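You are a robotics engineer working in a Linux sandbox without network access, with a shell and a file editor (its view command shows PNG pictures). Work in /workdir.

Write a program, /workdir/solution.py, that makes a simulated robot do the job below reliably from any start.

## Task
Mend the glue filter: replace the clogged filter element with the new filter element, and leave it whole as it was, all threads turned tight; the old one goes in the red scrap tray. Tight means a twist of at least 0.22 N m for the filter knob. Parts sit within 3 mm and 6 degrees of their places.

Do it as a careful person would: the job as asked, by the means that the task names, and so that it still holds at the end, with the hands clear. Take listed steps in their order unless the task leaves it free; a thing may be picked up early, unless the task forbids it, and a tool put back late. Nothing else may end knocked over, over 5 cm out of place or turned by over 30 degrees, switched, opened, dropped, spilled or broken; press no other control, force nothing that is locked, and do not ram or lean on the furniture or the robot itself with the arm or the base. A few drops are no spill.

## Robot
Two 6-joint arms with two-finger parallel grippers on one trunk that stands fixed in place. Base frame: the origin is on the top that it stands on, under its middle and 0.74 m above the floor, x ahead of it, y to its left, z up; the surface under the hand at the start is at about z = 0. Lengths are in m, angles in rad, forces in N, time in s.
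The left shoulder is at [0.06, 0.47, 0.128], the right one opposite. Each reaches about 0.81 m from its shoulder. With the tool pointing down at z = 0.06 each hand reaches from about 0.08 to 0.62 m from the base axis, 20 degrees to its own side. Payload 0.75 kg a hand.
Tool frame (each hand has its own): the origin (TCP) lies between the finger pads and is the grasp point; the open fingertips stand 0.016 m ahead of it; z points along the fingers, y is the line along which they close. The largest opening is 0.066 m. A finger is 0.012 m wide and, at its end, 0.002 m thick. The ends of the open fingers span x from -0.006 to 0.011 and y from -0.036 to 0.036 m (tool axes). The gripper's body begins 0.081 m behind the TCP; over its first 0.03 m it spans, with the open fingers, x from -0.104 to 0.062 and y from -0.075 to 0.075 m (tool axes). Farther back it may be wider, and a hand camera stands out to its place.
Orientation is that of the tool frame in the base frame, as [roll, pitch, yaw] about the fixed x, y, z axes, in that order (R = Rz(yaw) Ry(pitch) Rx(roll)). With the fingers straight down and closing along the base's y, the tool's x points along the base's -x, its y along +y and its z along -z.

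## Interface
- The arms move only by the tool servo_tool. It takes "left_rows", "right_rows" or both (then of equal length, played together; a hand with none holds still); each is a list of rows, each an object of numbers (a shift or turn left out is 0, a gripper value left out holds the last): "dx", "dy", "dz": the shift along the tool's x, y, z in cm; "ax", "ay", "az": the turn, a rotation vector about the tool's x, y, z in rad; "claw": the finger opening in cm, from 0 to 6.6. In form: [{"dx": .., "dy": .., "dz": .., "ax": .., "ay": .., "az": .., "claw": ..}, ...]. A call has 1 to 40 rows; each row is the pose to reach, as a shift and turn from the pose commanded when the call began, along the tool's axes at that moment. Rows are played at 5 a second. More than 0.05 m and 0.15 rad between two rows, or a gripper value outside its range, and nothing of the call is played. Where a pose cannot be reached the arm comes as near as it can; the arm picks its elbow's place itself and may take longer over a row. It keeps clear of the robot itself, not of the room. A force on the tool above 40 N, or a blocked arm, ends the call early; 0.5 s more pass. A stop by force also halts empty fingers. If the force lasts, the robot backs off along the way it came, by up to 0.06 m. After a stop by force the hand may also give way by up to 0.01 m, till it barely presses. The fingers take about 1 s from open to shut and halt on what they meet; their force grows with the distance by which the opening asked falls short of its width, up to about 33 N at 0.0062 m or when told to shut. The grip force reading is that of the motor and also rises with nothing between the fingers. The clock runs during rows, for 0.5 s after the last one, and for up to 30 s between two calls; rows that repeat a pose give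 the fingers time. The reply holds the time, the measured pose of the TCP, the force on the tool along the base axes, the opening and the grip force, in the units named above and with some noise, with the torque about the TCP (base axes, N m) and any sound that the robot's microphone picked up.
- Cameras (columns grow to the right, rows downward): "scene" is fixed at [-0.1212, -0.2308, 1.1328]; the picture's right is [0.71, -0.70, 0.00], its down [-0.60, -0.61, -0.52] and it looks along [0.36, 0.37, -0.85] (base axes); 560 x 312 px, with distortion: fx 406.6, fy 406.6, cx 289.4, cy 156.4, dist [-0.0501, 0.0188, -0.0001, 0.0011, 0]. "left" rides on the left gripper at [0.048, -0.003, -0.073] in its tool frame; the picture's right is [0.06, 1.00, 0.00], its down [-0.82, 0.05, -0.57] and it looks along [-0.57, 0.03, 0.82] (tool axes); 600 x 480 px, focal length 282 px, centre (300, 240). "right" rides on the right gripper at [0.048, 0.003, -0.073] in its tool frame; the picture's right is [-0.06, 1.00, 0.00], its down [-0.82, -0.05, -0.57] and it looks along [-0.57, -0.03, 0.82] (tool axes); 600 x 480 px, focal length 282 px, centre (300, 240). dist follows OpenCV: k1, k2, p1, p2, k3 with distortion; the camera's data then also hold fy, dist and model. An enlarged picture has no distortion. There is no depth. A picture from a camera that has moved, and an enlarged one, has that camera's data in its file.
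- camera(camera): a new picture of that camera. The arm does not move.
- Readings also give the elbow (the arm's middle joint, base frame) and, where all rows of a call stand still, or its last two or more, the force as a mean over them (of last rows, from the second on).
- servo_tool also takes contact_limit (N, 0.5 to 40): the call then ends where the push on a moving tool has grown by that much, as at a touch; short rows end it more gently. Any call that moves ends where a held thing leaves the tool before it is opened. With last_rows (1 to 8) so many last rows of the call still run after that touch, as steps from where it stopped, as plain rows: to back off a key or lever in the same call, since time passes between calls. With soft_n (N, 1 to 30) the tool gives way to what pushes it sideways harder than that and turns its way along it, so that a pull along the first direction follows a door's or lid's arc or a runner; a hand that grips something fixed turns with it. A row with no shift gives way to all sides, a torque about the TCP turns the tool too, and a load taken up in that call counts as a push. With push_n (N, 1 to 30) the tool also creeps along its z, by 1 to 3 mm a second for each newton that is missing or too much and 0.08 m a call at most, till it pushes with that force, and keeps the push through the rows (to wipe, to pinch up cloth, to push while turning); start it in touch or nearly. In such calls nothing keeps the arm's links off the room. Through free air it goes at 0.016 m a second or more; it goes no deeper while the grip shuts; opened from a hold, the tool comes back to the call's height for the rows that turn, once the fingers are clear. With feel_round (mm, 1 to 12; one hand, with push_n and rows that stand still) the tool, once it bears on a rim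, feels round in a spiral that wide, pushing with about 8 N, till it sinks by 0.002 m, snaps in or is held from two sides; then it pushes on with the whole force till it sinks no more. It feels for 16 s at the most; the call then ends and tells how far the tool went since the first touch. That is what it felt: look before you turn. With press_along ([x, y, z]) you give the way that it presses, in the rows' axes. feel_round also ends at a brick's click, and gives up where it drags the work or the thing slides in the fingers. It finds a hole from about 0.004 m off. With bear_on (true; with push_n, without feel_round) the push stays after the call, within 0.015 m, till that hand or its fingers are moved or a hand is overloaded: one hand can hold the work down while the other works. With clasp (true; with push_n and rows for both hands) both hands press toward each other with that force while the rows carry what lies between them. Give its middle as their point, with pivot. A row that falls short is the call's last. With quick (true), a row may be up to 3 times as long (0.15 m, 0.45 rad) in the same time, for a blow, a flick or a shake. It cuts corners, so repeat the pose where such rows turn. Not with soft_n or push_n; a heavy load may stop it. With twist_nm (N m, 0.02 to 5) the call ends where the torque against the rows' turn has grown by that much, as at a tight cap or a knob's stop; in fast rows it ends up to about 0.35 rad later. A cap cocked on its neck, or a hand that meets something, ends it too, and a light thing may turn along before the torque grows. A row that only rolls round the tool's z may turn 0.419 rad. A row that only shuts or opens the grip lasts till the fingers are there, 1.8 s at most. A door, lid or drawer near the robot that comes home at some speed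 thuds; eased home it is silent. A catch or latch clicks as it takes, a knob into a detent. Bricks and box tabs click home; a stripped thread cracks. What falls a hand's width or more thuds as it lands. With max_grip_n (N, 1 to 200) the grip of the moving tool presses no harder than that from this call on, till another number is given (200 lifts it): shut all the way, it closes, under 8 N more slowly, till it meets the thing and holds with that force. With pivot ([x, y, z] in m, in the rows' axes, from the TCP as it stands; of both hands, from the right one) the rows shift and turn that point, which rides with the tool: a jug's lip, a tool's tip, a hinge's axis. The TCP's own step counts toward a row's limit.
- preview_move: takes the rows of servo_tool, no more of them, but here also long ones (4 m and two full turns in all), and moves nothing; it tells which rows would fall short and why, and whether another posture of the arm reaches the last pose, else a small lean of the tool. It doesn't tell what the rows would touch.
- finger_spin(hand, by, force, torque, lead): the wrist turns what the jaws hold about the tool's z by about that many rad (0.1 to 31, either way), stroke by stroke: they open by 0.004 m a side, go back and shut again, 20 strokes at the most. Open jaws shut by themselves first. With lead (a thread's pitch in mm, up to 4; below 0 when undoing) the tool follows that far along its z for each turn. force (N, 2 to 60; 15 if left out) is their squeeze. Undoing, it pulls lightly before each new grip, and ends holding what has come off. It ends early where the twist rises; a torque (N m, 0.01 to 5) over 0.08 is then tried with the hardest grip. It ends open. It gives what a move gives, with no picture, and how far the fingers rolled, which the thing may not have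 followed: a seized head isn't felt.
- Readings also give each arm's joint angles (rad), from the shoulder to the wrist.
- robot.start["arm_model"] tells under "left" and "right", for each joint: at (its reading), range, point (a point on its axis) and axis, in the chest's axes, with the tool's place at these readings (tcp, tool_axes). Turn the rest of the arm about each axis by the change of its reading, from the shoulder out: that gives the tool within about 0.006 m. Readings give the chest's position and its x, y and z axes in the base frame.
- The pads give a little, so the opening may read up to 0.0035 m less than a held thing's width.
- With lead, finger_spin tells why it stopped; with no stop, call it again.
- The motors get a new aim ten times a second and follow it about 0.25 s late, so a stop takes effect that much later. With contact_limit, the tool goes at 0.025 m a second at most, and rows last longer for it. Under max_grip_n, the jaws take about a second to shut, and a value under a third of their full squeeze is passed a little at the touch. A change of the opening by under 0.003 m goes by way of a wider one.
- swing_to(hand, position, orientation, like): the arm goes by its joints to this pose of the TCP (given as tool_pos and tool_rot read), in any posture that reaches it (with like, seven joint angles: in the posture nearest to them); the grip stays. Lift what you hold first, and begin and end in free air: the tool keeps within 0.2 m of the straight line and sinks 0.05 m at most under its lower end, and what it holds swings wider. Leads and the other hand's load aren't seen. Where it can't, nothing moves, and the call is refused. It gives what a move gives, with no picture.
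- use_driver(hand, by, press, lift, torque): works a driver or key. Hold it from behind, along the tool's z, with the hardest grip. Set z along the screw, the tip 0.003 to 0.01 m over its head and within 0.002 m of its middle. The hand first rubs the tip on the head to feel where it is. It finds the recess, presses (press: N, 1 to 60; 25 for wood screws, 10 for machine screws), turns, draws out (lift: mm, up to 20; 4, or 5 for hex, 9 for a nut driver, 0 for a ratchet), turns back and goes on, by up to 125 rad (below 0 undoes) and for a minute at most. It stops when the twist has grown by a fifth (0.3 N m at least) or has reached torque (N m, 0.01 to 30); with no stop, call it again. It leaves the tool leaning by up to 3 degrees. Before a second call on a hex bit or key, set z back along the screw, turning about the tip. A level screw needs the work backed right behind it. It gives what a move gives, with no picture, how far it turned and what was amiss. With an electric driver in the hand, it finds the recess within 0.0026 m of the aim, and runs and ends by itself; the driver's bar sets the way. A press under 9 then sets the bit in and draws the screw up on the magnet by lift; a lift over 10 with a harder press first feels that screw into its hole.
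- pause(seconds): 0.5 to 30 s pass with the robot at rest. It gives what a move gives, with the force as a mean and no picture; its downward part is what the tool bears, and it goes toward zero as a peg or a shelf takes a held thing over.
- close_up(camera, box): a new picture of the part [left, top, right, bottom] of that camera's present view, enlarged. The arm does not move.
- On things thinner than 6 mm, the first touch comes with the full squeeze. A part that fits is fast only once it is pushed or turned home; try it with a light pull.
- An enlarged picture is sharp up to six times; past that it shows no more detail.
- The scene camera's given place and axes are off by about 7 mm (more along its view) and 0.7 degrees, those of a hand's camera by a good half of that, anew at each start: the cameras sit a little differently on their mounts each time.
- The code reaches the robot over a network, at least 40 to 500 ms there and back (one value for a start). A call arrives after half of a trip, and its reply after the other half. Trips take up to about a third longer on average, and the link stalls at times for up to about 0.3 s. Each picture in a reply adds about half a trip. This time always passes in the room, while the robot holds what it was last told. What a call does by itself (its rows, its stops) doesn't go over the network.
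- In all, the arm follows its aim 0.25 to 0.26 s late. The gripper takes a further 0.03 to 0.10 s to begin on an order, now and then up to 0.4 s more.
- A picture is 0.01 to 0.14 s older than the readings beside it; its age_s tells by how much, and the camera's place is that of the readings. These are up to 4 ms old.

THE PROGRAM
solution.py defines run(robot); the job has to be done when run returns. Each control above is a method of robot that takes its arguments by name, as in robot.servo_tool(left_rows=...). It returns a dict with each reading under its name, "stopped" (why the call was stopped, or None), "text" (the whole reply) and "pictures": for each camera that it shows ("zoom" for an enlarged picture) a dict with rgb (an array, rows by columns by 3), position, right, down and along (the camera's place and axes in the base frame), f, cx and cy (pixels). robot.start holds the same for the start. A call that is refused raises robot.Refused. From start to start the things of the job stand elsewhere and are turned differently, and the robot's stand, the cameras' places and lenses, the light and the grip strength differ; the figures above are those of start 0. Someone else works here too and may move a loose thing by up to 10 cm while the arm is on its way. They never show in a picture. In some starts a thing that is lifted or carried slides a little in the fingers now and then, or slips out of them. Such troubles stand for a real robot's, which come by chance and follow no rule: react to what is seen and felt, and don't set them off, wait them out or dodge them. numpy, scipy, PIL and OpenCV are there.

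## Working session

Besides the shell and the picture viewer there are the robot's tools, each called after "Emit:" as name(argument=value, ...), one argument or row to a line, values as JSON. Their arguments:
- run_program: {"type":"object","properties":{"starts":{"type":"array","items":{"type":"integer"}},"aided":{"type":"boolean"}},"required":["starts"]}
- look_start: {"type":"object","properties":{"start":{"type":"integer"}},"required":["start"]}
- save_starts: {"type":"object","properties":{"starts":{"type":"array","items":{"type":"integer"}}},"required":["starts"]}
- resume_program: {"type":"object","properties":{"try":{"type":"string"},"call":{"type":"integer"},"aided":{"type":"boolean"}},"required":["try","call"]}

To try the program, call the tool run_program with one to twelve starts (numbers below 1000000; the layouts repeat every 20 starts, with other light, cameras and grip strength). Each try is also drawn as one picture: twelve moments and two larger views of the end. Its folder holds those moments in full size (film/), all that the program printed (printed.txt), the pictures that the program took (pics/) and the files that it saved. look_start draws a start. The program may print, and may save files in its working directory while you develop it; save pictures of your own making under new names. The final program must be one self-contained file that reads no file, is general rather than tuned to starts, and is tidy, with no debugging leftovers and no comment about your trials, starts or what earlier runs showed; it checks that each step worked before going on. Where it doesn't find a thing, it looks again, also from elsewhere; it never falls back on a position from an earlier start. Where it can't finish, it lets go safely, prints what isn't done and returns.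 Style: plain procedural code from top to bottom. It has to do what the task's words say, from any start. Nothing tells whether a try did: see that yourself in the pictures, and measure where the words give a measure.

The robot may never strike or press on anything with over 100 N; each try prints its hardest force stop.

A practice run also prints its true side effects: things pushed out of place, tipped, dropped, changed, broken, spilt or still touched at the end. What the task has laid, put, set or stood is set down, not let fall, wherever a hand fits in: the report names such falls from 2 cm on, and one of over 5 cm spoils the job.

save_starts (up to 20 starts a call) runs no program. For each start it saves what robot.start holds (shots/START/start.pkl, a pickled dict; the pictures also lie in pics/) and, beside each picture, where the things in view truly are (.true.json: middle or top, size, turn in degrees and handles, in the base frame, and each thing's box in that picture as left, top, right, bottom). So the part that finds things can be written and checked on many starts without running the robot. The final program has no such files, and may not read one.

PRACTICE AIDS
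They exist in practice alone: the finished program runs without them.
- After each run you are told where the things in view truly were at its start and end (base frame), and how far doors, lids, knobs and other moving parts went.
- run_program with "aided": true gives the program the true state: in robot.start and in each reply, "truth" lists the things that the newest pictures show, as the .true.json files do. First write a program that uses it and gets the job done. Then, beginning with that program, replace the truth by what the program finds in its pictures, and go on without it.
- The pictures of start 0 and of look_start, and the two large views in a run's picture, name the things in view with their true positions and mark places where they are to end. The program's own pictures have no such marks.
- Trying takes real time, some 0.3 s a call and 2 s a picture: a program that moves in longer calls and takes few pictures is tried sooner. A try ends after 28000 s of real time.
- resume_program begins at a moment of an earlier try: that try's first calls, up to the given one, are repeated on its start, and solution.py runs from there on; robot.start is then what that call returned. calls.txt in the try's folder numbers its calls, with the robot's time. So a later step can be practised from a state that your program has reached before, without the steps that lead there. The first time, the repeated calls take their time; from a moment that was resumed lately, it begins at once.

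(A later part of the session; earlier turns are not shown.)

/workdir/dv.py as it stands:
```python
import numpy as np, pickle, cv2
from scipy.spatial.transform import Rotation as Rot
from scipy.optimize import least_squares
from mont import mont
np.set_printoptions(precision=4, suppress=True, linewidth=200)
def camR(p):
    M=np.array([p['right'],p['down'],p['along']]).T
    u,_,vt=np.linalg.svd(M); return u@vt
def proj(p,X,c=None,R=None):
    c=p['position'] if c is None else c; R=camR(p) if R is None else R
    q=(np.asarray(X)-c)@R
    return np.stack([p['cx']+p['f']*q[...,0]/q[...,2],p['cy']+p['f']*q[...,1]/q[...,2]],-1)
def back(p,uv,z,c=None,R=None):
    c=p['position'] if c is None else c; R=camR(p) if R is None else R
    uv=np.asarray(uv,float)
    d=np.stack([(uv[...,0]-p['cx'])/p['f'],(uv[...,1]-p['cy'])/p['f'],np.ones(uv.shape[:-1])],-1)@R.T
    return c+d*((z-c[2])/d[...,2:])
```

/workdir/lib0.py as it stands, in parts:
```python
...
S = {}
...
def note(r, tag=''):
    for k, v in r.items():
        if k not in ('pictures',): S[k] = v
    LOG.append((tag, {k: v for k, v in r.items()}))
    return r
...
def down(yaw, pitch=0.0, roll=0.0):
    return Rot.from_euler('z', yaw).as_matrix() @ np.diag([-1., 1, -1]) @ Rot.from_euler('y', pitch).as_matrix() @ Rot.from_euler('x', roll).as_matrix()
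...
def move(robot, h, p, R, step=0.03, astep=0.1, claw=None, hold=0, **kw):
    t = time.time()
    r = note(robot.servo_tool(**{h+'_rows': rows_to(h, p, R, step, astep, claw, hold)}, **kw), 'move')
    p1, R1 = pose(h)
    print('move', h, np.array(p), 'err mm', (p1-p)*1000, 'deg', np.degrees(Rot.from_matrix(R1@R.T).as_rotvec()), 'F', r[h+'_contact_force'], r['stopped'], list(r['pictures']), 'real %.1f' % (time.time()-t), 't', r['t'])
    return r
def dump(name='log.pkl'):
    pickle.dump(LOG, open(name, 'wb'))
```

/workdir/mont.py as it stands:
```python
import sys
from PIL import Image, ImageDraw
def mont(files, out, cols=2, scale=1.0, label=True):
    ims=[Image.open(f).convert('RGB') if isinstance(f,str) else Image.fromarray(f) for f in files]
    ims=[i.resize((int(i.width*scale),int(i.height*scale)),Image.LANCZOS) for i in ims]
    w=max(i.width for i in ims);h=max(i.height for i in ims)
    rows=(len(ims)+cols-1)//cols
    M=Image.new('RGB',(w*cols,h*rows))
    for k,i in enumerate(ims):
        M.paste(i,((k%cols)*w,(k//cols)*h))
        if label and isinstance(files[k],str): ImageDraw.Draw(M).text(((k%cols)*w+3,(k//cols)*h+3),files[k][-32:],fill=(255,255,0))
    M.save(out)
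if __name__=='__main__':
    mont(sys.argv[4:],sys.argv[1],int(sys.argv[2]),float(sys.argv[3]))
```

View /workdir/v/a.png

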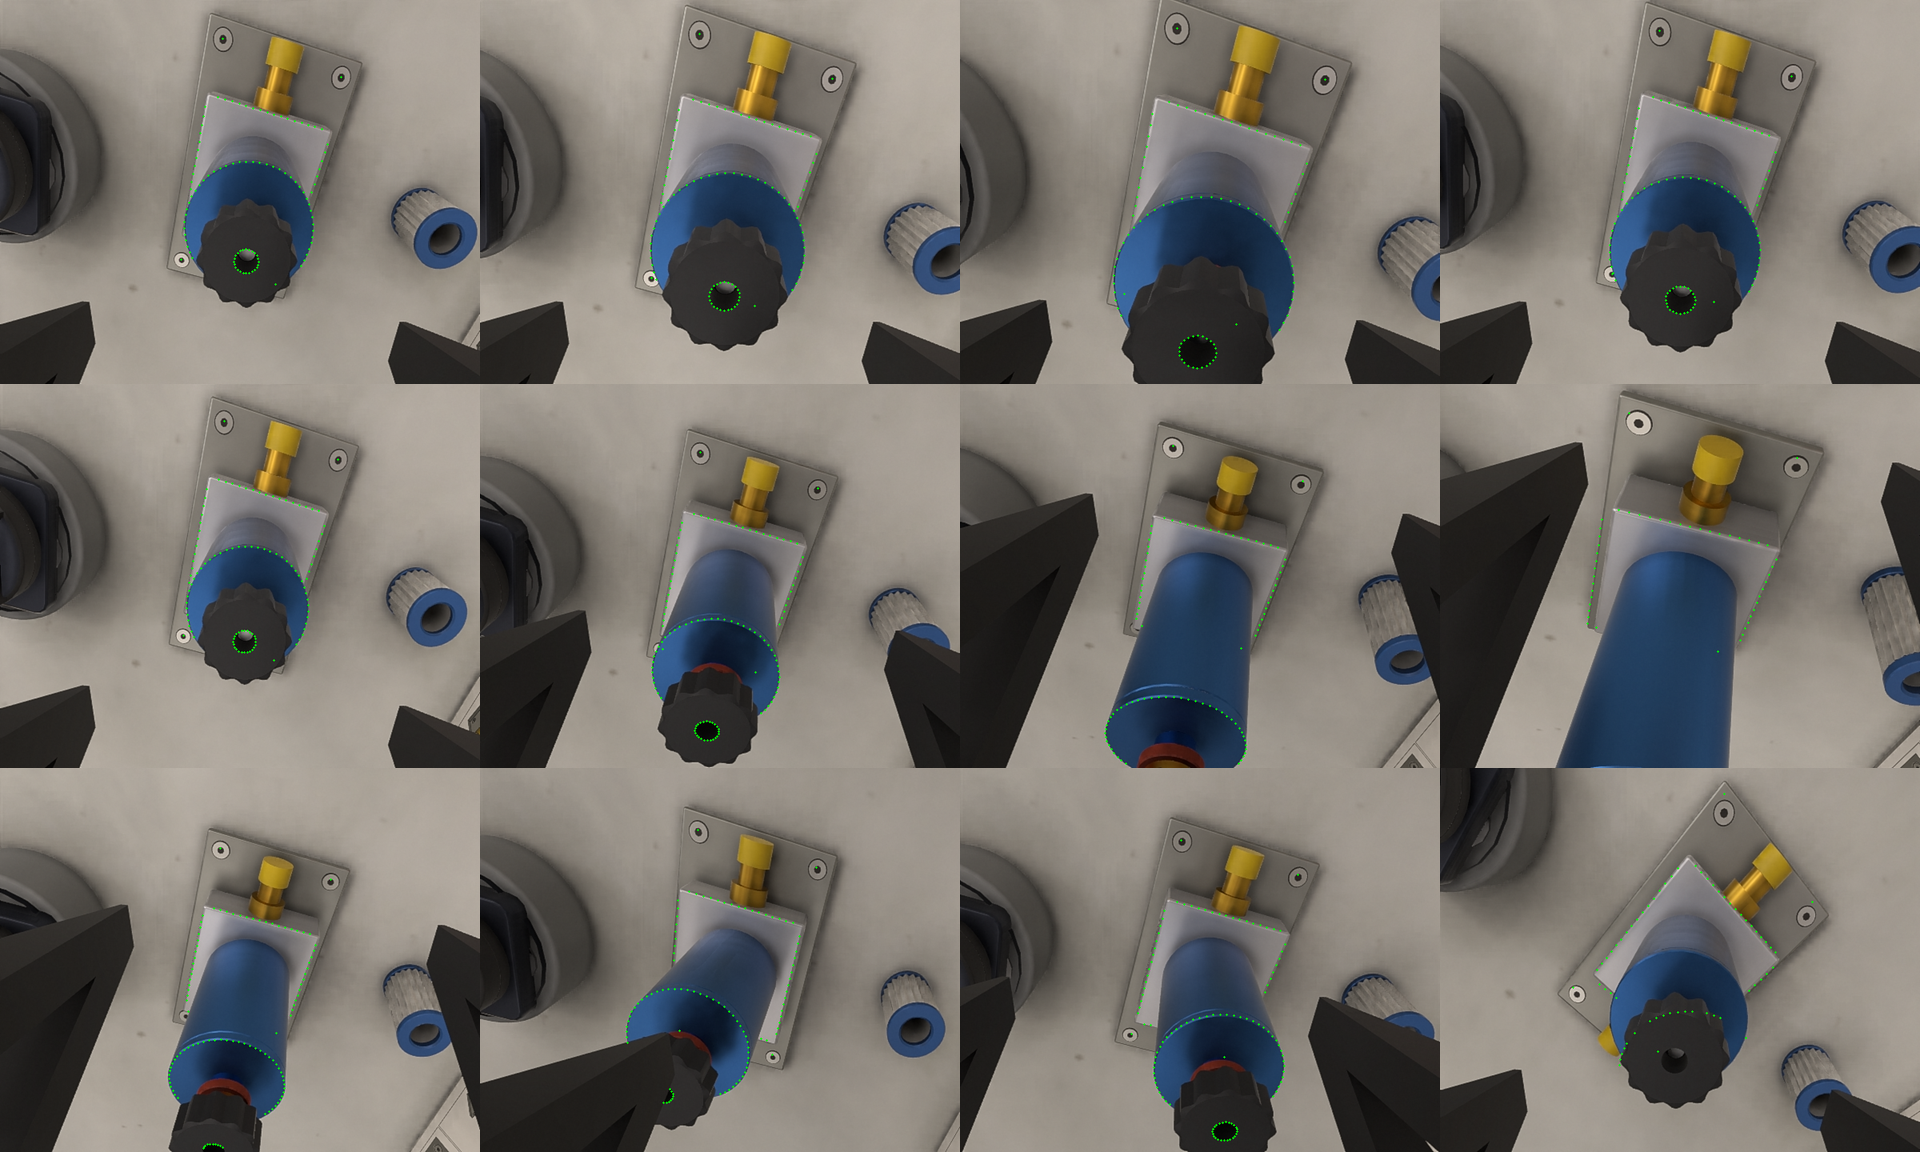

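```bash
cd /workdir; cat > kin0.py <<'EOF'
J6=[0,1,3,4,5,6]
def rotv(w):
    return Rot.from_rotvec(w).as_matrix()
def arm_of(start,h):
    m=start['arm_model'][h]; ch=np.array(start['chest position'])
    ax=np.array(m['axis'])[J6]; ax/=np.linalg.norm(ax,axis=1,keepdims=True)
    u,_,vt=np.linalg.svd(np.array(m['tool_axes']).T)
    return dict(at=np.array(m['at'])[J6],pt=np.array(m['point'])[J6]+ch,ax=ax,p=np.array(m['tcp'])+ch,R=u@vt)
def fk(a,q,jac=False):
    R=np.eye(3);t=np.zeros(3);A=[];P=[]
    for j in range(6):
        A.append(R@a['ax'][j]);P.append(R@a['pt'][j]+t)
        Rj=rotv(a['ax'][j]*(q[j]-a['at'][j])); t=t+R@(a['pt'][j]-Rj@a['pt'][j]); R=R@Rj
    p=R@a['p']+t
    if jac:
        A=np.array(A);P=np.array(P); return p,R@a['R'],np.vstack([np.cross(A,p-P).T,A.T])
    return p,R@a['R']
def ik(a,p,R,q):
    q=np.array(q,float)
    for i in range(30):
        p1,R1,J=fk(a,q,True); e=np.r_[p-p1,Rot.from_matrix(R@R1.T).as_rotvec()]
        if np.linalg.norm(e)<1e-7: break
        d=np.linalg.solve(J.T@J+1e-6*np.eye(6),J.T@e); q+=d*min(1,0.3/np.abs(d).max())
    return q
EOF
cat lib0.py kin0.py > solution.py; cat >> solution.py <<'EOF'
def run(robot):
    note(robot.start); rng=np.random.default_rng(0)
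    out=[]
    for h,sg in (('left',1),('right',-1)):
        a=arm_of(robot.start,h)
        P=np.array([0.148,0.02+0.04*sg,0.24]);R=down(-1.38*sg)
        r=note(robot.swing_to(hand=h,position=P.tolist(),orientation=Rot.from_matrix(R).as_euler('xyz').tolist())); print(r['text'])
        qc=ik(a,P,R,np.array(S[h+'_joint angles'])[J6]); q0=qc.copy()
        def go(qn,n=1,tag=''):
            nonlocal qc
            p0,R0=fk(a,qc); rows=[]
            for i in range(1,n+1):
                p1,R1=fk(a,qc+(qn-qc)*i/n); d=R0.T@(p1-p0)*100; w=Rot.from_matrix(R0.T@R1).as_rotvec()
                rows.append(dict(zip(('dx','dy','dz','ax','ay','az'),map(float,np.r_[d,w]))))
            r=note(robot.servo_tool(**{h+'_rows':rows})); qc=qn.copy()
            out.append(dict(S,h=h,qc=qc.copy(),tag=tag,n=n))
        go(qc,1,'init')
        for j in range(6):
            for k in list(range(1,7))+list(range(5,-7,-1))+list(range(-5,1)):
                qn=q0.copy(); qn[j]+=k*0.006; go(qn,1,j)
        for k in range(40):
            go(q0+rng.normal(size=6)*0.02*np.array([1,1,1,1,1,1]),int(rng.integers(2,5)),'rand')
            if k%5==0:
                note(robot.pause(seconds=1.5)); out.append(dict(S,h=h,qc=qc.copy(),tag='pause',n=0))
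        go(q0,3,'end')
        move(robot,h,[0.2,0.3*sg,0.30],R)
    pickle.dump((out,{k:v for k,v in robot.start.items() if k!='pictures'}),open('fr.pkl','wb'))
EOF
```

```text
(no output)
```

Emit:
run_program(
  starts=[0],
)

```text
start 0: the program ran to its end; ended at 401 s after 392 calls; force stops 0; side effects: none; picture: runs/005_start0/film.png
truly, at the start (base frame, m): new filter element middle [0.262, 0.026, 0.03], turned -3.0 degrees; filter housing middle [0.148, 0.02, 0.087], turned -90.0 degrees; filter knob middle [0.148, 0.02, 0.155], turned -90.0 degrees; red scrap tray top [0.248, 0.3, 0.004], turned -90.0 degrees; red scrap tray middle [0.248, 0.3, 0.018], turned -90.0 degrees
truly, at the end (base frame, m): new filter element middle [0.262, 0.026, 0.03], turned -3.0 degrees; filter housing middle [0.148, 0.02, 0.087], turned -90.0 degrees; fibre washer middle [0.148, 0.02, 0.141], turned -90.0 degrees; filter knob middle [0.148, 0.02, 0.155], turned -90.0 degrees; red scrap tray top [0.248, 0.3, 0.004], turned -90.0 degrees; red scrap tray middle [0.248, 0.3, 0.018], turned -90.0 degrees; leaflet middle [0.435, -0.025, 0.133], turned -90.0 degrees
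t: 2.2
left_tool_pos: [0.1485, 0.0634, 0.2353]
left_tool_rot: [3.142, -0.019, 1.766]
left_contact_force: [-0.8, 5.1, -1.8]
left_moment: [0.13, 0.03, -0.03]
left_gripper_width: 0.066
left_gripper_force: 0.0
left_joint angles: [1.356, 0.213, 0.0, 1.271, 0.0, 1.679, -0.019]
left_elbow: [0.0861, 0.3508, 0.4091]
right_tool_pos: [0.3006, -0.4696, 0.3262]
right_tool_rot: [-3.142, -0.007, -3.138]
right_contact_force: [-0.9, 0.5, 0.6]
right_moment: [0.03, 0.06, -0.04]
right_gripper_width: 0.066
right_gripper_force: 0.0
right_joint angles: [0.002, -0.335, 0.0, 1.583, 0.0, 1.901, -0.003]
right_elbow: [0.0181, -0.47, 0.4309]
chest position: [0.0001, -0.0001, 0.128]
chest axes: [[1.0, 0.0, 0.0], [0.0, 1.0, 0.0], [0.0, 0.0, 1.0]]
move left [0.2 0.3 0.3] err mm [2.5 0.  0.6] deg [-0.106  -0.0551  0.0807] F [2.8, -1.8, 2.2] None [] real 1.0 t 200.4
t: 202.8
left_tool_pos: [0.2027, 0.3014, 0.3005]
left_tool_rot: [-3.14, 0.0, 1.765]
left_contact_force: [1.7, -1.9, 1.9]
left_moment: [-0.13, -0.09, 0.03]
left_gripper_width: 0.066
left_gripper_force: 0.0
left_joint angles: [0.867, -0.426, 0.0, 1.745, 0.002, 1.824, -0.511]
left_elbow: [0.0151, 0.523, 0.4259]
right_tool_pos: [0.1483, -0.0223, 0.2342]
right_tool_rot: [-3.14, -0.019, -1.763]
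right_contact_force: [-1.2, -7.2, -3.1]
right_moment: [-0.05, 0.03, 0.03]
right_gripper_width: 0.066
right_gripper_force: 0.0
right_joint angles: [1.377, 0.37, 0.0, 1.042, -0.002, 1.751, -0.002]
right_elbow: [0.0921, -0.3089, 0.386]
chest position: [0.0001, -0.0001, 0.128]
chest axes: [[1.0, 0.0, 0.0], [0.0, 1.0, 0.0], [0.0, 0.0, 1.0]]
move right [ 0.2 -0.3  0.3] err mm [3.  2.3 2.2] deg [ 0.636  -0.0326 -0.4812] F [2.3, 2.1, 2.4] None [] real 1.2 t 400.8
```

```bash
cd /workdir; python3 -c "import matplotlib; print(matplotlib.__version__)"; cat > an_fr.py <<'EOF'
from dv import *
exec(open('kin0.py').read())
import sys
out,start=pickle.load(open(sys.argv[1]+'/fr.pkl','rb'))
for h in ('left',):
    a=arm_of(start,h); q0=None
    for d in out:
        if d['h']!=h: continue
        p=np.array(d[h+'_tool_pos']);R=Rot.from_euler('xyz',d[h+'_tool_rot']).as_matrix()
        qr=np.array(d[h+'_joint angles'])[J6]; q=ik(a,p,R,qr)
        if q0 is None:q0=d['qc']
        J=fk(a,q,True)[2]; tau=J.T@np.r_[d[h+'_contact_force'],d[h+'_moment']]
        f=lambda x,n=0:' '.join('%6.*f'%(n,v) for v in x)
        if d['tag'] in range(6):
            j=d['tag']; print(j,f([(d['qc']-q0)[j]*1000,(q-q0)[j]*1000,(qr-q0)[j]*1000,(d['qc']-q)[j]*1000],1),f([tau[j]],2),'|',f((q-q0)*1000,1))
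        else: print(d['tag'],d['n'],f((d['qc']-q0)*1000),'|',f((d['qc']-q)*1000,1),'|',f(tau,2))
EOF
python3 an_fr.py runs/005_start0
```

```text
init 1      0      0      0      0      0      0 |    1.8   -1.6  -13.2   -0.1   -4.1   -2.6 |  -0.08   0.38   1.45   0.00   1.07   0.01
0    6.0    3.6    3.6    2.4  -0.17 |    3.6    1.6   13.9   -1.9    0.5    2.9
0   12.0    8.7    8.6    3.3  -0.28 |    8.7    6.3    8.6   -1.9    1.0    2.9
0   18.0   15.3   15.6    2.7  -0.28 |   15.3    6.6    7.6   -1.9    1.8    2.5
0   24.0   20.8   21.6    3.2   0.00 |   20.8    7.6    5.8   -1.9    2.6    3.0
0   30.0   27.9   28.6    2.1  -0.20 |   27.9    6.6    7.1   -1.9    0.2    2.1
0   36.0   33.2   33.6    2.8  -0.29 |   33.2    6.6    7.5   -1.9   -0.2    2.4
0   30.0   31.1   31.6   -1.1   0.48 |   31.1    8.4    4.4   -1.9    3.2    0.3
0   24.0   26.2   26.6   -2.2   0.41 |   26.2    8.3    5.1   -2.9    2.5    1.3
0   18.0   20.8   21.6   -2.8   0.02 |   20.8    9.2    2.9   -1.9    3.9   -1.0
0   12.0   14.8   15.6   -2.8   0.08 |   14.8    7.1    6.4   -1.9    0.4   -1.9
0    6.0    9.4    8.6   -3.4   0.09 |    9.4    7.0    6.3   -1.9    0.7    0.7
0    0.0    2.0    1.6   -2.0   0.28 |    2.0    7.5    5.5   -1.9    0.9   -0.8
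0   -6.0   -3.2   -3.4   -2.8   0.04 |   -3.2    8.5    3.8   -1.9    3.6   -1.0
0  -12.0   -8.8   -8.4   -3.2  -0.13 |   -8.8    8.5    4.5   -1.9    2.9   -0.6
0  -18.0  -15.2  -15.4   -2.8   0.20 |  -15.2    8.8    4.5   -1.9    2.7    0.0
0  -24.0  -20.3  -20.4   -3.7   0.09 |  -20.3    9.2    3.6   -1.9    3.2   -0.1
0  -30.0  -28.0  -27.4   -2.0  -0.13 |  -28.0    8.2    4.9   -1.9    2.8   -0.8
0  -36.0  -33.0  -33.4   -3.0   0.15 |  -33.0    9.0    4.2   -2.0    2.8   -1.8
0  -30.0  -33.9  -33.4    3.9  -0.15 |  -33.9    8.9    4.6    0.2    2.5   -1.4
0  -24.0  -25.0  -24.4    1.0  -0.01 |  -25.0    8.7    7.6   -1.9   -2.3   -1.7
0  -18.0  -20.9  -20.4    2.9  -0.22 |  -20.9    9.0    7.8   -1.9   -0.9   -0.7
0  -12.0  -14.1  -15.4    2.1  -0.06 |  -14.1    9.1    8.0   -1.9   -1.1   -0.8
0   -6.0   -9.4   -8.4    3.4  -0.44 |   -9.4    9.4    7.6   -1.9   -1.0    0.8
0    0.0   -1.8   -1.4    1.8   0.18 |   -1.8    8.9    8.0   -2.9   -1.9    1.3
1    6.0    8.8    9.6   -2.8  -0.44 |   -1.6    8.8    8.5   -2.9   -2.3    1.5
1   12.0   14.9   14.6   -2.9   0.44 |   -1.9   14.9    9.6   -2.1   -0.6    0.3
1   18.0   15.1   16.6    2.9  -0.90 |   -1.4   15.1   10.7   -2.0   -3.8    0.8
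1   24.0   22.7   21.6    1.3  -0.36 |   -1.5   22.7   10.0   -1.2   -2.7    0.8
1   30.0   26.9   26.6    3.1  -0.32 |   -1.3   26.9   11.4   -1.2   -3.4    2.0
1   36.0   32.2   32.6    3.8  -0.09 |   -1.8   32.2   11.0   -1.2   -3.2    0.5
1   30.0   34.5   33.6   -4.5   0.46 |   -1.1   34.5   10.2   -1.3   -2.7    0.2
1   24.0   33.5   35.6   -9.5   0.18 |   -0.1   33.5   11.6   -2.4   -2.1    1.1
1   18.0   33.5   35.6  -15.5   0.32 |    0.5   33.5   11.6   -1.2   -2.1    1.8
1   12.0   33.5   33.6  -21.5   0.82 |    0.5   33.5   11.2   -1.2   -1.8    1.8
1    6.0   33.7   33.6  -27.7  -0.12 |    1.4   33.7   10.1   -1.4    1.2    1.7
1    0.0   33.3   33.6  -33.3   0.44 |    0.4   33.3   10.2   -1.4   -1.5    1.7
1   -6.0   33.2   32.6  -39.2   0.40 |    0.1   33.2    7.6   -1.3    1.1    3.4
1  -12.0   23.3   23.6  -35.3   0.27 |   -1.4   23.3    8.9   -0.0   -0.2    1.0
1  -18.0   14.1   14.6  -32.1   0.20 |   -1.0   14.1    8.4   -2.0    0.5    1.2
1  -24.0   13.9   12.6  -37.9   0.34 |   -1.0   13.9    7.1   -2.0    2.0    1.2
1  -30.0    4.8    4.6  -34.8   0.27 |   -0.2    4.8    9.1   -3.9    0.1    1.8
1  -36.0    3.7    4.6  -39.7   0.45 |   -0.1    3.7    9.6   -3.9    0.6    1.9
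1  -30.0    1.8    2.6  -31.8   0.07 |   -0.4    1.8   10.3   -3.8   -0.1    1.6
1  -24.0    1.9    2.6  -25.9  -0.12 |   -0.4    1.9    9.5   -3.8   -2.4    2.6
1  -18.0    1.6    2.6  -19.6   0.21 |   -0.4    1.6    9.5   -1.8   -2.1    2.8
1  -12.0    1.9    2.6  -13.9  -0.21 |   -0.1    1.9    9.1   -1.8   -2.0    3.1
1   -6.0    1.5    2.6   -7.5  -0.06 |   -0.2    1.5    9.6   -1.8   -2.2    3.0
1    0.0    1.1    2.6   -1.1  -0.27 |   -0.2    1.1   10.5   -1.8   -2.7    3.0
2    6.0   13.2   14.3   -7.2   0.92 |   -0.3    2.8   13.2   -1.9   -1.0    3.0
2   12.0   16.1   16.3   -4.1  -0.72 |   -0.1    3.2   16.1   -1.9    0.7    3.1
2   18.0   17.8   16.3    0.2  -0.60 |   -0.2    2.7   17.8   -1.9   -0.5    3.0
2   24.0   31.3   28.3   -7.3  -0.65 |   -0.2    1.8   31.3   -1.2   -2.1    1.1
2   30.0   33.8   32.3   -3.8  -0.14 |   -0.5    2.9   33.8   -1.1   -1.7    0.9
2   36.0   42.4   42.3   -6.4  -0.85 |   -0.4    3.6   42.4   -1.5   -1.1    0.9
2   30.0   43.1   42.3  -13.1   1.64 |   -0.4    3.6   43.1   -1.5   -1.7    0.9
2   24.0   37.1   37.3  -13.1   2.01 |   -0.9    4.0   37.1   -2.4   -1.1    0.3
2   18.0   35.6   34.3  -17.6   1.11 |   -0.1    2.4   35.6   -1.1   -2.0    1.2
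2   12.0   26.2   25.3  -14.2   1.39 |    0.3    4.0   26.2   -1.0   -0.2    1.6
2    6.0   19.2   18.3  -13.2   1.85 |    0.2    4.1   19.2   -2.1    0.7    1.4
2    0.0   14.3   14.3  -14.3   1.14 |   -0.9    5.2   14.3   -2.0    1.5    0.3
2   -6.0    7.6    7.3  -13.6   1.85 |    0.1    5.1    7.6   -0.7    1.3    1.4
2  -12.0   -3.2   -4.7   -8.8   1.47 |   -0.4    5.2   -3.2   -1.7    3.0    0.8
2  -18.0   -2.6   -4.7  -15.4   0.44 |   -0.3    4.4   -2.6   -1.7    1.1    0.9
2  -24.0  -10.3  -11.7  -13.7   1.83 |    0.5    5.4  -10.3   -1.5    1.8    1.8
2  -30.0  -15.8  -16.7  -14.2   1.71 |    0.8    5.5  -15.8   -0.4    1.3    2.1
2  -36.0  -24.5  -23.7  -11.5   1.00 |   -0.9    6.3  -24.5    0.9    2.3    0.6
2  -30.0  -25.0  -23.7   -5.0  -0.09 |   -0.1    7.3  -25.0   -1.3    0.6    1.2
2  -24.0  -19.6  -20.7   -4.4  -1.16 |    0.3    6.6  -19.6   -1.3   -1.0    1.6
2  -18.0  -14.8  -16.7   -3.2   0.11 |    0.0    5.3  -14.8   -0.4    0.5    0.4
2  -12.0   -8.1   -9.7   -3.9  -0.71 |   -0.0    5.5   -8.1   -0.6    0.6    1.3
2   -6.0    1.6    0.3   -7.6  -0.20 |   -0.0    7.2    1.6   -3.7   -3.9    1.0
2    0.0    2.8    2.3   -2.8   0.52 |   -0.7    7.3    2.8    0.2    2.9    0.7
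3    6.0    0.2   -2.0    5.8  -0.19 |   -0.7    7.3    3.2    0.2    2.5    0.7
3   12.0    6.4    7.0    5.6  -0.14 |   -0.1    6.3   11.0    6.4   -3.2    1.9
3   18.0   14.4   14.0    3.6  -0.01 |    0.1    7.3    9.9   14.4   -2.9    0.9
3   24.0   20.4   21.0    3.6  -0.06 |    0.1    6.8   11.1   20.4   -3.5    1.5
3   30.0   27.4   28.0    2.6   0.05 |    0.0    7.7    9.5   27.4   -2.7    2.2
3   36.0   27.4   28.0    8.6  -0.11 |    0.3    7.6   10.0   27.4   -3.1    2.4
3   30.0   27.4   28.0    2.6   0.00 |    0.5    7.5   10.5   27.4   -3.5    2.6
3   24.0   26.4   26.0   -2.4   0.21 |   -0.0    7.4   11.7   26.4   -4.5    2.0
3   18.0   17.3   17.0    0.7  -0.08 |   -0.1    8.3   10.6   17.3   -2.6    1.0
3   12.0   17.3   17.0   -5.3  -0.03 |   -0.9    7.8   11.3   17.3   -2.7    0.2
3    6.0    9.3    9.0   -3.3  -0.02 |   -0.7    7.0   12.1    9.3   -2.9    1.7
3    0.0    1.3    2.0   -1.3  -0.05 |   -0.2    8.0   10.3    1.3   -1.2    1.3
3   -6.0   -4.0   -3.0   -2.0  -0.13 |   -0.9    8.3    9.2   -4.0   -0.6    0.1
3  -12.0   -8.0   -9.0   -4.0   0.00 |   -1.2    8.5    9.2   -8.0    0.1   -0.6
3  -18.0  -16.0  -16.0   -2.0   0.00 |   -1.0    8.5    9.7  -16.0   -0.5   -0.3
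3  -24.0  -23.0  -23.0   -1.0  -0.01 |   -0.7    8.2    9.8  -23.0   -0.4    0.4
3  -30.0  -25.0  -24.0   -5.0   0.13 |    0.1    8.3    9.7  -25.0   -0.5    0.9
3  -36.0  -34.1  -33.0   -1.9  -0.15 |   -0.7    9.2    8.0  -34.1    0.2    0.2
3  -30.0  -34.1  -33.0    4.1  -0.01 |    0.6    8.7    8.6  -34.1   -1.0   -0.5
3  -24.0  -25.0  -26.0    1.0   0.04 |    0.9    9.1    9.3  -25.0   -0.9   -0.2
3  -18.0  -18.0  -17.0    0.0  -0.04 |    1.0    8.8    9.2  -18.0   -0.4   -0.5
3  -12.0  -18.0  -17.0    6.0  -0.10 |    1.2    9.1    9.2  -18.0   -0.6   -0.2
3   -6.0   -9.0  -10.0    3.0   0.17 |    0.6    8.4    9.7   -9.0   -1.3    1.1
3    0.0   -2.0   -3.0    2.0   0.12 |    0.5    9.0    8.5   -2.0   -0.6   -0.3
4    6.0   -0.6   -0.4    6.6   0.10 |    0.5    9.0    8.5   -2.0   -0.6   -0.3
4   12.0    7.3    6.6    4.7   0.55 |   -0.1    8.9    9.8    1.0    7.3   -1.6
4   18.0   16.6   16.6    1.4   0.66 |   -0.6    9.3    9.1   -1.3   16.6    0.6
4   24.0   17.9   18.6    6.1   0.06 |   -0.5    9.4    8.7   -2.3   17.9    0.6
4   30.0   16.2   18.6   13.8  -0.67 |   -0.4    8.4   11.3   -2.3   16.2    0.8
4   36.0   33.0   32.6    3.0   0.40 |   -1.5    9.8    9.2   -0.5   33.0   -0.1
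4   30.0   33.1   32.6   -3.1   0.47 |   -0.4   10.1    8.8   -2.6   33.1    0.7
4   24.0   27.5   28.6   -3.5   0.40 |    0.1    9.9    9.6   -1.6   27.5   -0.7
4   18.0   16.3   16.6    1.7  -0.32 |    0.5    9.5   10.2   -1.2   16.3   -0.3
4   12.0   16.5   16.6   -4.5   0.68 |    0.5    9.8    9.7   -1.2   16.5   -0.2
4    6.0    5.6    7.6    0.4   0.07 |   -0.4    8.7   11.7   -1.0    5.6   -1.1
4    0.0    6.1    7.6   -6.1   0.61 |   -0.6    9.2   10.7   -1.0    6.1   -1.3
4   -6.0   -3.0   -0.4   -3.0   0.23 |    0.2    8.6   11.4    0.2   -3.0   -0.4
4  -12.0  -11.6   -9.4   -0.4   0.18 |   -0.1    8.8   10.8   -1.8  -11.6   -0.9
4  -18.0  -11.4   -9.4   -6.6   0.67 |   -0.1    9.1   10.2   -1.8  -11.4   -0.8
4  -24.0  -19.3  -18.4   -4.7   0.20 |    0.4    9.5    9.8   -1.6  -19.3   -0.3
4  -30.0  -27.7  -28.4   -2.3  -0.10 |    0.2   10.8    7.9   -1.4  -27.7   -0.5
4  -36.0  -28.9  -28.4   -7.1   0.52 |    0.0   10.5    8.3   -1.4  -28.9   -0.6
4  -30.0  -28.7  -28.4   -1.3  -0.00 |    0.1   10.9    7.8   -1.4  -28.7   -0.6
4  -24.0  -28.2  -28.4    4.2  -0.09 |    0.2   10.4    8.8   -1.4  -28.2   -0.5
4  -18.0  -28.6  -28.4   10.6  -0.69 |    0.2   10.4    9.2   -1.4  -28.6   -0.5
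4  -12.0  -12.4  -12.4    0.4   0.27 |    0.5   10.8    8.6   -1.7  -12.4   -0.3
4   -6.0  -12.2  -12.4    6.2  -0.41 |    0.4   10.5    8.7   -1.7  -12.2   -0.3
4    0.0  -11.7  -11.4   11.7  -0.58 |    0.5   10.0    9.7   -1.8  -11.7   -0.2
5    6.0    3.1    5.2    2.9  -0.01 |   -1.3   11.0    8.6    0.4   -9.6    3.1
5   12.0    5.0    5.2    7.0  -0.02 |   -1.4   10.3   10.0    0.4  -10.3    5.0
5   18.0   10.6   11.2    7.4   0.01 |   -0.7   10.9    9.5   -0.7   -8.4   10.6
5   24.0   16.3   16.2    7.7  -0.03 |   -1.2   10.0   11.4    0.5   -7.4   16.3
5   30.0   21.7   21.2    8.3   0.00 |   -0.7   11.1    9.6   -0.6   -2.7   21.7
5   36.0   28.6   28.2    7.4  -0.03 |   -0.7   10.5   10.4   -1.4   -3.9   28.6
5   30.0   28.6   28.2    1.4  -0.01 |   -0.7   10.5   10.8   -1.4   -4.2   28.6
5   24.0   28.3   28.2   -4.3  -0.02 |   -1.0   10.2   11.6   -1.4   -4.7   28.3
5   18.0   22.3   23.2   -4.3  -0.01 |   -0.9   10.1   11.7   -1.5   -2.8   22.3
5   12.0   20.3   19.2   -8.3   0.04 |    0.3   10.0   11.4   -3.6   -2.5   20.3
5    6.0   13.2   12.2   -7.2   0.02 |   -0.1   10.6   10.9   -1.7   -4.5   13.2
5    0.0    9.4    9.2   -9.4   0.01 |    0.4   10.7   12.2   -3.8   -4.9    9.4
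5   -6.0   -4.2   -4.8   -1.8   0.04 |    0.6   11.1   10.3   -2.2    1.5   -4.2
5  -12.0  -11.7  -11.8   -0.3   0.02 |    0.8   10.6   11.7    0.8    0.7  -11.7
5  -18.0  -12.2  -11.8   -5.8   0.01 |    0.3   10.7   11.9    0.8    0.5  -12.2
5  -24.0  -17.5  -18.8   -6.5   0.02 |    0.2   11.0   10.8   -0.3    1.2  -17.5
5  -30.0  -22.1  -22.8   -7.9  -0.00 |   -0.2   12.6    8.2   -2.6    2.1  -22.1
5  -36.0  -30.3  -29.8   -5.7   0.04 |   -0.7   11.2   10.1    0.5   -0.3  -30.3
5  -30.0  -34.2  -32.8    4.2  -0.01 |   -0.4   11.4    9.9   -1.6   -0.3  -34.2
5  -24.0  -27.5  -27.8    3.5  -0.01 |   -0.6   11.6    9.2   -2.6    0.1  -27.5
5  -18.0  -21.9  -22.8    3.9   0.00 |   -0.1   11.0   10.1   -1.4   -2.1  -21.9
5  -12.0  -15.4  -15.8    3.4   0.00 |   -0.7   10.7   10.8   -1.3   -2.5  -15.4
5   -6.0   -6.6   -6.8    0.6   0.01 |   -0.8   10.5   11.5   -2.1   -3.0   -6.6
5    0.0   -6.6   -6.8    6.6  -0.01 |   -0.8   10.5   11.5   -2.1   -3.0   -6.6
rand 3      3     -3     13      2    -11      7 |    2.1  -13.3   -7.5    3.0    1.2    5.5 |  -0.38  -0.79  -1.42  -0.22  -0.54  -0.02
pause 0      3     -3     13      2    -11      7 |    1.6  -14.2   -7.2    3.1   -0.1    5.0 |  -0.26  -0.38  -1.10  -0.15  -0.54   0.02
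rand 3     19    -14    -25    -12      1    -47 |    1.9  -24.0  -20.7   -3.9    7.7   -6.1 |  -0.24   0.73   0.79  -0.10   0.17   0.01
rand 3     -4    -25    -15    -11     -6      8 |   -3.0  -34.5   -8.2    1.7   -1.0    4.4 |  -0.02   0.03  -1.07  -0.07  -0.82  -0.03
rand 3     -3     27    -13      7     18      2 |   -0.4    2.5   -6.6   -1.0    9.9    2.8 |   0.09  -0.44  -0.66   0.03  -0.40   0.02
rand 4    -15    -18     -9      4    -20     -4 |   -1.5  -37.9   -3.8   -1.2   -5.3    2.2 |   0.04  -0.40  -1.86   0.00  -1.17  -0.02
rand 2     11      4      7    -13     -3     16 |    4.7  -11.7   -0.5   -2.3    5.2    4.2 |   0.12  -0.37  -0.86   0.06  -0.56  -0.04
pause 0     11      4      7    -13     -3     16 |    2.1  -11.6   -3.4   -0.3    4.9    1.8 |  -0.09  -0.25  -0.71  -0.07  -0.46  -0.02
rand 2     30    -25     30     27     16      5 |    2.4  -38.9    1.8    5.0   -0.5   -3.2 |  -0.25  -0.10  -1.58  -0.09  -1.30   0.05
rand 4     29     39     36     26      7    -24 |    0.8   -0.1   -4.0    0.4   -0.7   -2.9 |  -0.11  -0.69  -0.62  -0.12   0.00   0.01
rand 4     -0     13    -26      8      9     14 |   -3.3  -25.9  -12.4    1.6    1.2    3.6 |   0.03   0.69   1.03   0.04   0.31  -0.03
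rand 2    -13     -9    -23     35    -10      7 |   -2.1  -35.0   -9.0    3.1   -2.6   -0.7 |   0.01   0.73  -0.30  -0.02  -0.55   0.01
rand 4     -5     32     26     13    -44      1 |    3.8    0.4   -3.7   -4.6   -4.0   -1.5 |  -0.22  -0.31  -0.48  -0.05  -0.11   0.03
pause 0     -5     32     26     13    -44      1 |    3.5   -0.9   -3.8   -4.5   -4.6    1.3 |   0.00  -0.33  -0.16   0.06   0.17  -0.01
rand 4     20    -12     36    -26    -13     19 |    3.1  -33.3   -6.9   -3.8   11.0   -0.9 |   0.10   0.18  -1.51   0.04  -1.43  -0.02
rand 4      1     40      4    -13     -8    -22 |   -1.6   -2.5  -13.4    2.8    1.7   -5.4 |   0.36   0.45   1.53   0.14   0.90   0.04
rand 4     13     12     26    -15     34     -6 |    3.3  -30.9   -5.7   -0.4    5.3    4.3 |   0.27   0.15  -0.66   0.13  -0.75  -0.06
rand 3     31     -9    -15      5     21      3 |    2.2  -33.5  -19.9    4.6   -1.3    5.4 |  -0.03   0.69   0.78  -0.04   0.35   0.00
rand 4    -27    -28     10     20     -3    -21 |   -4.5  -37.3   -0.8    5.0   -4.7   -2.1 |   0.25  -0.00  -1.79   0.14  -1.31  -0.01
pause 0    -27    -28     10     20     -3    -21 |   -2.2  -35.1   -5.3    2.9   -0.5   -1.9 |   0.19  -0.20  -1.54   0.08  -1.02  -0.02
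rand 4     17    -26    -14     12    -45      8 |    2.6  -33.2  -14.6   -2.8   -6.3    4.5 |  -0.26   0.87   0.27  -0.14  -0.16  -0.05
rand 4      2     -2      4     14    -15     28 |   -5.0   -8.2   -1.4    3.3    6.0    1.9 |   0.13  -0.27  -0.56   0.08  -0.39  -0.01
rand 2     15     17     23     16     17      2 |    3.1    0.1   -4.2    0.8    8.9   -5.9 |   0.06  -0.78  -0.49   0.04  -0.04  -0.00
rand 2     -3    -15    -28      5    -11    -21 |   -2.1  -34.4  -17.4   -1.4   -3.7   -6.1 |  -0.16   0.99   0.85  -0.09   0.27  -0.01
rand 3    -21      5      7     26     -0     21 |   -1.5  -11.1   -2.0   -0.2    6.4    1.2 |   0.19  -0.30  -0.86   0.05  -0.62  -0.04
pause 0    -21      5      7     26     -0     21 |   -1.5  -10.9   -4.3   -0.2    6.5    1.2 |   0.18  -0.43  -0.61   0.03  -0.36  -0.00
rand 3     23    -47     25      7      8      7 |    4.6  -36.9   -2.3   -4.6    5.7   -1.6 |   0.07  -0.24  -1.79   0.06  -1.39  -0.00
rand 2      8      6     -7    -38     -2    -16 |   -3.0   -0.9  -16.3   -0.6   -5.6   -3.2 |   0.01   0.04   1.46   0.04   1.28   0.02
rand 2     -6      2    -17    -10     -0    -30 |   -4.8   -6.3  -12.8    5.7   -0.8   -9.5 |  -0.32   0.29   1.62  -0.13   1.07   0.03
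rand 2      6     -2    -24    -48     10     -6 |    3.8   -9.5  -16.9   -4.0    7.2    6.1 |  -0.08   0.65   1.44   0.04   0.67  -0.02
rand 2     -5     36     -1      2    -30     33 |   -3.6    1.3   -5.5    7.2    0.7    0.0 |   0.35  -0.30  -0.33   0.13   0.02  -0.03
pause 0     -5     36     -1      2    -30     33 |   -1.6    0.0   -6.3    5.2    1.8   -1.1 |   0.05  -0.97  -0.59  -0.03   0.19   0.02
rand 3     18     21      1     18      7     12 |    3.0  -14.9   -6.8    3.0    8.3   -2.1 |   0.08   0.02  -0.58   0.01  -0.59   0.01
rand 4    -29     21    -39     -5     -4    -21 |   -3.0  -15.9  -12.0    1.2   -3.1   -5.2 |  -0.03   0.43   0.62  -0.01   0.27  -0.02
rand 4     12     -4     -9     10    -10     28 |    2.7  -35.4   -3.5    1.8   -0.4    8.0 |  -0.20  -0.19  -1.82  -0.13  -1.35  -0.04
rand 3     -9    -39    -26     22     -1     -6 |   -3.2  -35.4  -17.1    3.7    3.1   -4.5 |   0.12   1.05   0.63   0.02  -0.19  -0.00
rand 3     33    -26    -12     -9     12    -13 |    2.2  -21.2   -1.9   -2.9    1.6   -5.6 |   0.16   0.02  -0.52   0.12  -0.56  -0.01
pause 0     33    -26    -12     -9     12    -13 |    1.8  -21.6   -1.6   -0.9   -0.1   -2.8 |   0.30  -0.03  -0.49   0.21  -0.43   0.01
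rand 3    -32     15     16    -10      3    -26 |   -1.8    1.7   -4.0    0.8   -0.3   -0.9 |   0.11  -0.99  -0.68   0.04   0.16  -0.01
rand 2     -9     28      3     46    -16     12 |    2.8    0.0  -18.5    4.9   -2.6    1.8 |   0.25   0.68   1.76   0.00   1.09   0.01
rand 4     11     -0    -11    -17     61     -2 |    3.7  -30.4  -16.7   -2.9    6.3   -1.4 |  -0.42   1.03   0.63  -0.17  -0.24   0.01
rand 4    -40    -13     14    -10     27     20 |   -3.2  -34.8   -6.3    2.7    0.9    1.4 |   0.27  -0.40  -1.99   0.10  -1.28  -0.03
rand 3     -9    -20    -14    -29     24     32 |    2.2  -32.8  -18.6   -1.3    1.0   -1.5 |  -0.25   1.14   0.48  -0.08  -0.27  -0.05
pause 0     -9    -20    -14    -29     24     32 |    1.0  -32.4  -13.8   -0.2   -1.2   -0.5 |   0.16   0.34   0.07   0.09  -0.16  -0.05
rand 3    -25    -24    -35    -19    -62    -23 |   -1.5  -34.4  -15.3    1.0   -7.6   -4.7 |   0.37   0.75   0.79   0.18   0.34   0.03
rand 3     -7     17    -10     35      4     -8 |    3.1    2.1   -6.1    1.6    9.3   -0.3 |  -0.30  -0.98  -0.80  -0.17  -0.21   0.01
rand 4     51     -6    -24      4     -1     21 |    2.7  -25.2  -16.8   -2.6   -1.7    0.9 |  -0.05   0.78   0.84  -0.02   0.31  -0.02
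rand 4     16     17    -13      3    -17     47 |   -1.5   -1.1   -4.7   -0.3   -5.0    4.6 |  -0.22  -0.80  -0.93  -0.12  -0.15  -0.03
end 3      0      0      0      0      0      0 |   -3.0  -18.8    0.0   -0.4    4.7   -5.5 |  -0.10  -0.49  -1.19  -0.04  -0.79   0.00Traceback (most recent call last):
  File "<string>", line 1, in <module>
    import matplotlib; print(matplotlib.__version__)
    ^^^^^^^^^^^^^^^^^
ModuleNotFoundError: No module named 'matplotlib'
```

```bash
cd /workdir; cat lib0.py kin0.py > solution.py; cat >> solution.py <<'EOF'
def run(robot):
    note(robot.start)
    h='left'
    move(robot,h,[0.15,0.2,0.25],down(-1.3))
    for c in (6.6,3.6,2.4,0.0):
        note(robot.servo_tool(left_rows=[dict(claw=c)])); print(S['left_gripper_width'],S['left_gripper_force'],S['t'])
        robot.camera(camera=h)
        robot.close_up(camera=h,box=[175,130,425,330])
    note(robot.servo_tool(left_rows=[dict(claw=3.6)]))
    # the right camera looks at the left fingers
    move(robot,h,[0.22,0.05,0.25],down(-1.57))
    move(robot,'right',[0.22,-0.2,0.30],down(1.57))
    move(robot,'right',[0.22,-0.13,0.25],down(1.57,-0.9))
    robot.camera(camera='right');robot.close_up(camera='right',box=[225,130,375,290])
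    move(robot,h,[0.22,0.05,0.25],down(0))
    robot.camera(camera='right');robot.close_up(camera='right',box=[225,130,375,290])
EOF
```

```text
(no output)
```

Emit:
run_program(
  starts=[0],
  aided=true,
)

```text
start 0: the program ran to its end; ended at 24 s after 22 calls; force stops 0; side effects: none; picture: runs/006_start0/film.png
truly, at the start (base frame, m): new filter element middle [0.262, 0.026, 0.03], turned -3.0 degrees; filter housing middle [0.148, 0.02, 0.087], turned -90.0 degrees; filter knob middle [0.148, 0.02, 0.155], turned -90.0 degrees; red scrap tray top [0.248, 0.3, 0.004], turned -90.0 degrees; red scrap tray middle [0.248, 0.3, 0.018], turned -90.0 degrees
truly, at the end (base frame, m): new filter element middle [0.262, 0.026, 0.03], turned -3.0 degrees; filter housing middle [0.148, 0.02, 0.087], turned -90.0 degrees; fibre washer middle [0.148, 0.02, 0.141], turned -90.0 degrees; filter knob middle [0.148, 0.02, 0.155], turned -90.0 degrees; red scrap tray top [0.248, 0.3, 0.004], turned -90.0 degrees; leaflet middle [0.435, -0.025, 0.133], turned -90.0 degrees; red scrap tray middle [0.248, 0.3, 0.018], turned -90.0 degrees
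move left [0.15 0.2  0.25] err mm [-0.8  4.2 -1. ] deg [ 0.7078 -0.6095  0.4782] F [-0.7, 3.3, -1.7] None [] real 1.3 t 3.4
0.066 0.0 4.3
0.0361 0.1 6.0
0.0239 0.1 7.5
0.0 25.8 9.2
move left [0.22 0.05 0.25] err mm [-0.2 -0.2 -1.2] deg [ 0.172  -0.0332  0.4244] F [-2.2, 6.0, -2.9] None [] real 1.0 t 12.9
move right [ 0.22 -0.2   0.3 ] err mm [-2.4 -2.6 -2.1] deg [-0.9168 -0.0197 -0.3669] F [-0.7, -3.5, -3.4] None [] real 1.6 t 16.8
move right [ 0.22 -0.13  0.25] err mm [ 2.6  5.2 -4.4] deg [-0.7452  0.0527  0.8499] F [3.1, 3.6, 1.4] None [] real 1.3 t 19.4
move left [0.22 0.05 0.25] err mm [ 0.8 -1.3 -2.9] deg [ 0.321   0.1129 -0.6072] F [0.8, -2.0, 1.7] None [] real 1.7 t 23.8
```

```bash
cd /workdir; python3 mont.py v/a.png 4 0.8 $(ls runs/006_start0/pics/*.png | grep -v 000_)
```

```text
(no output)
```

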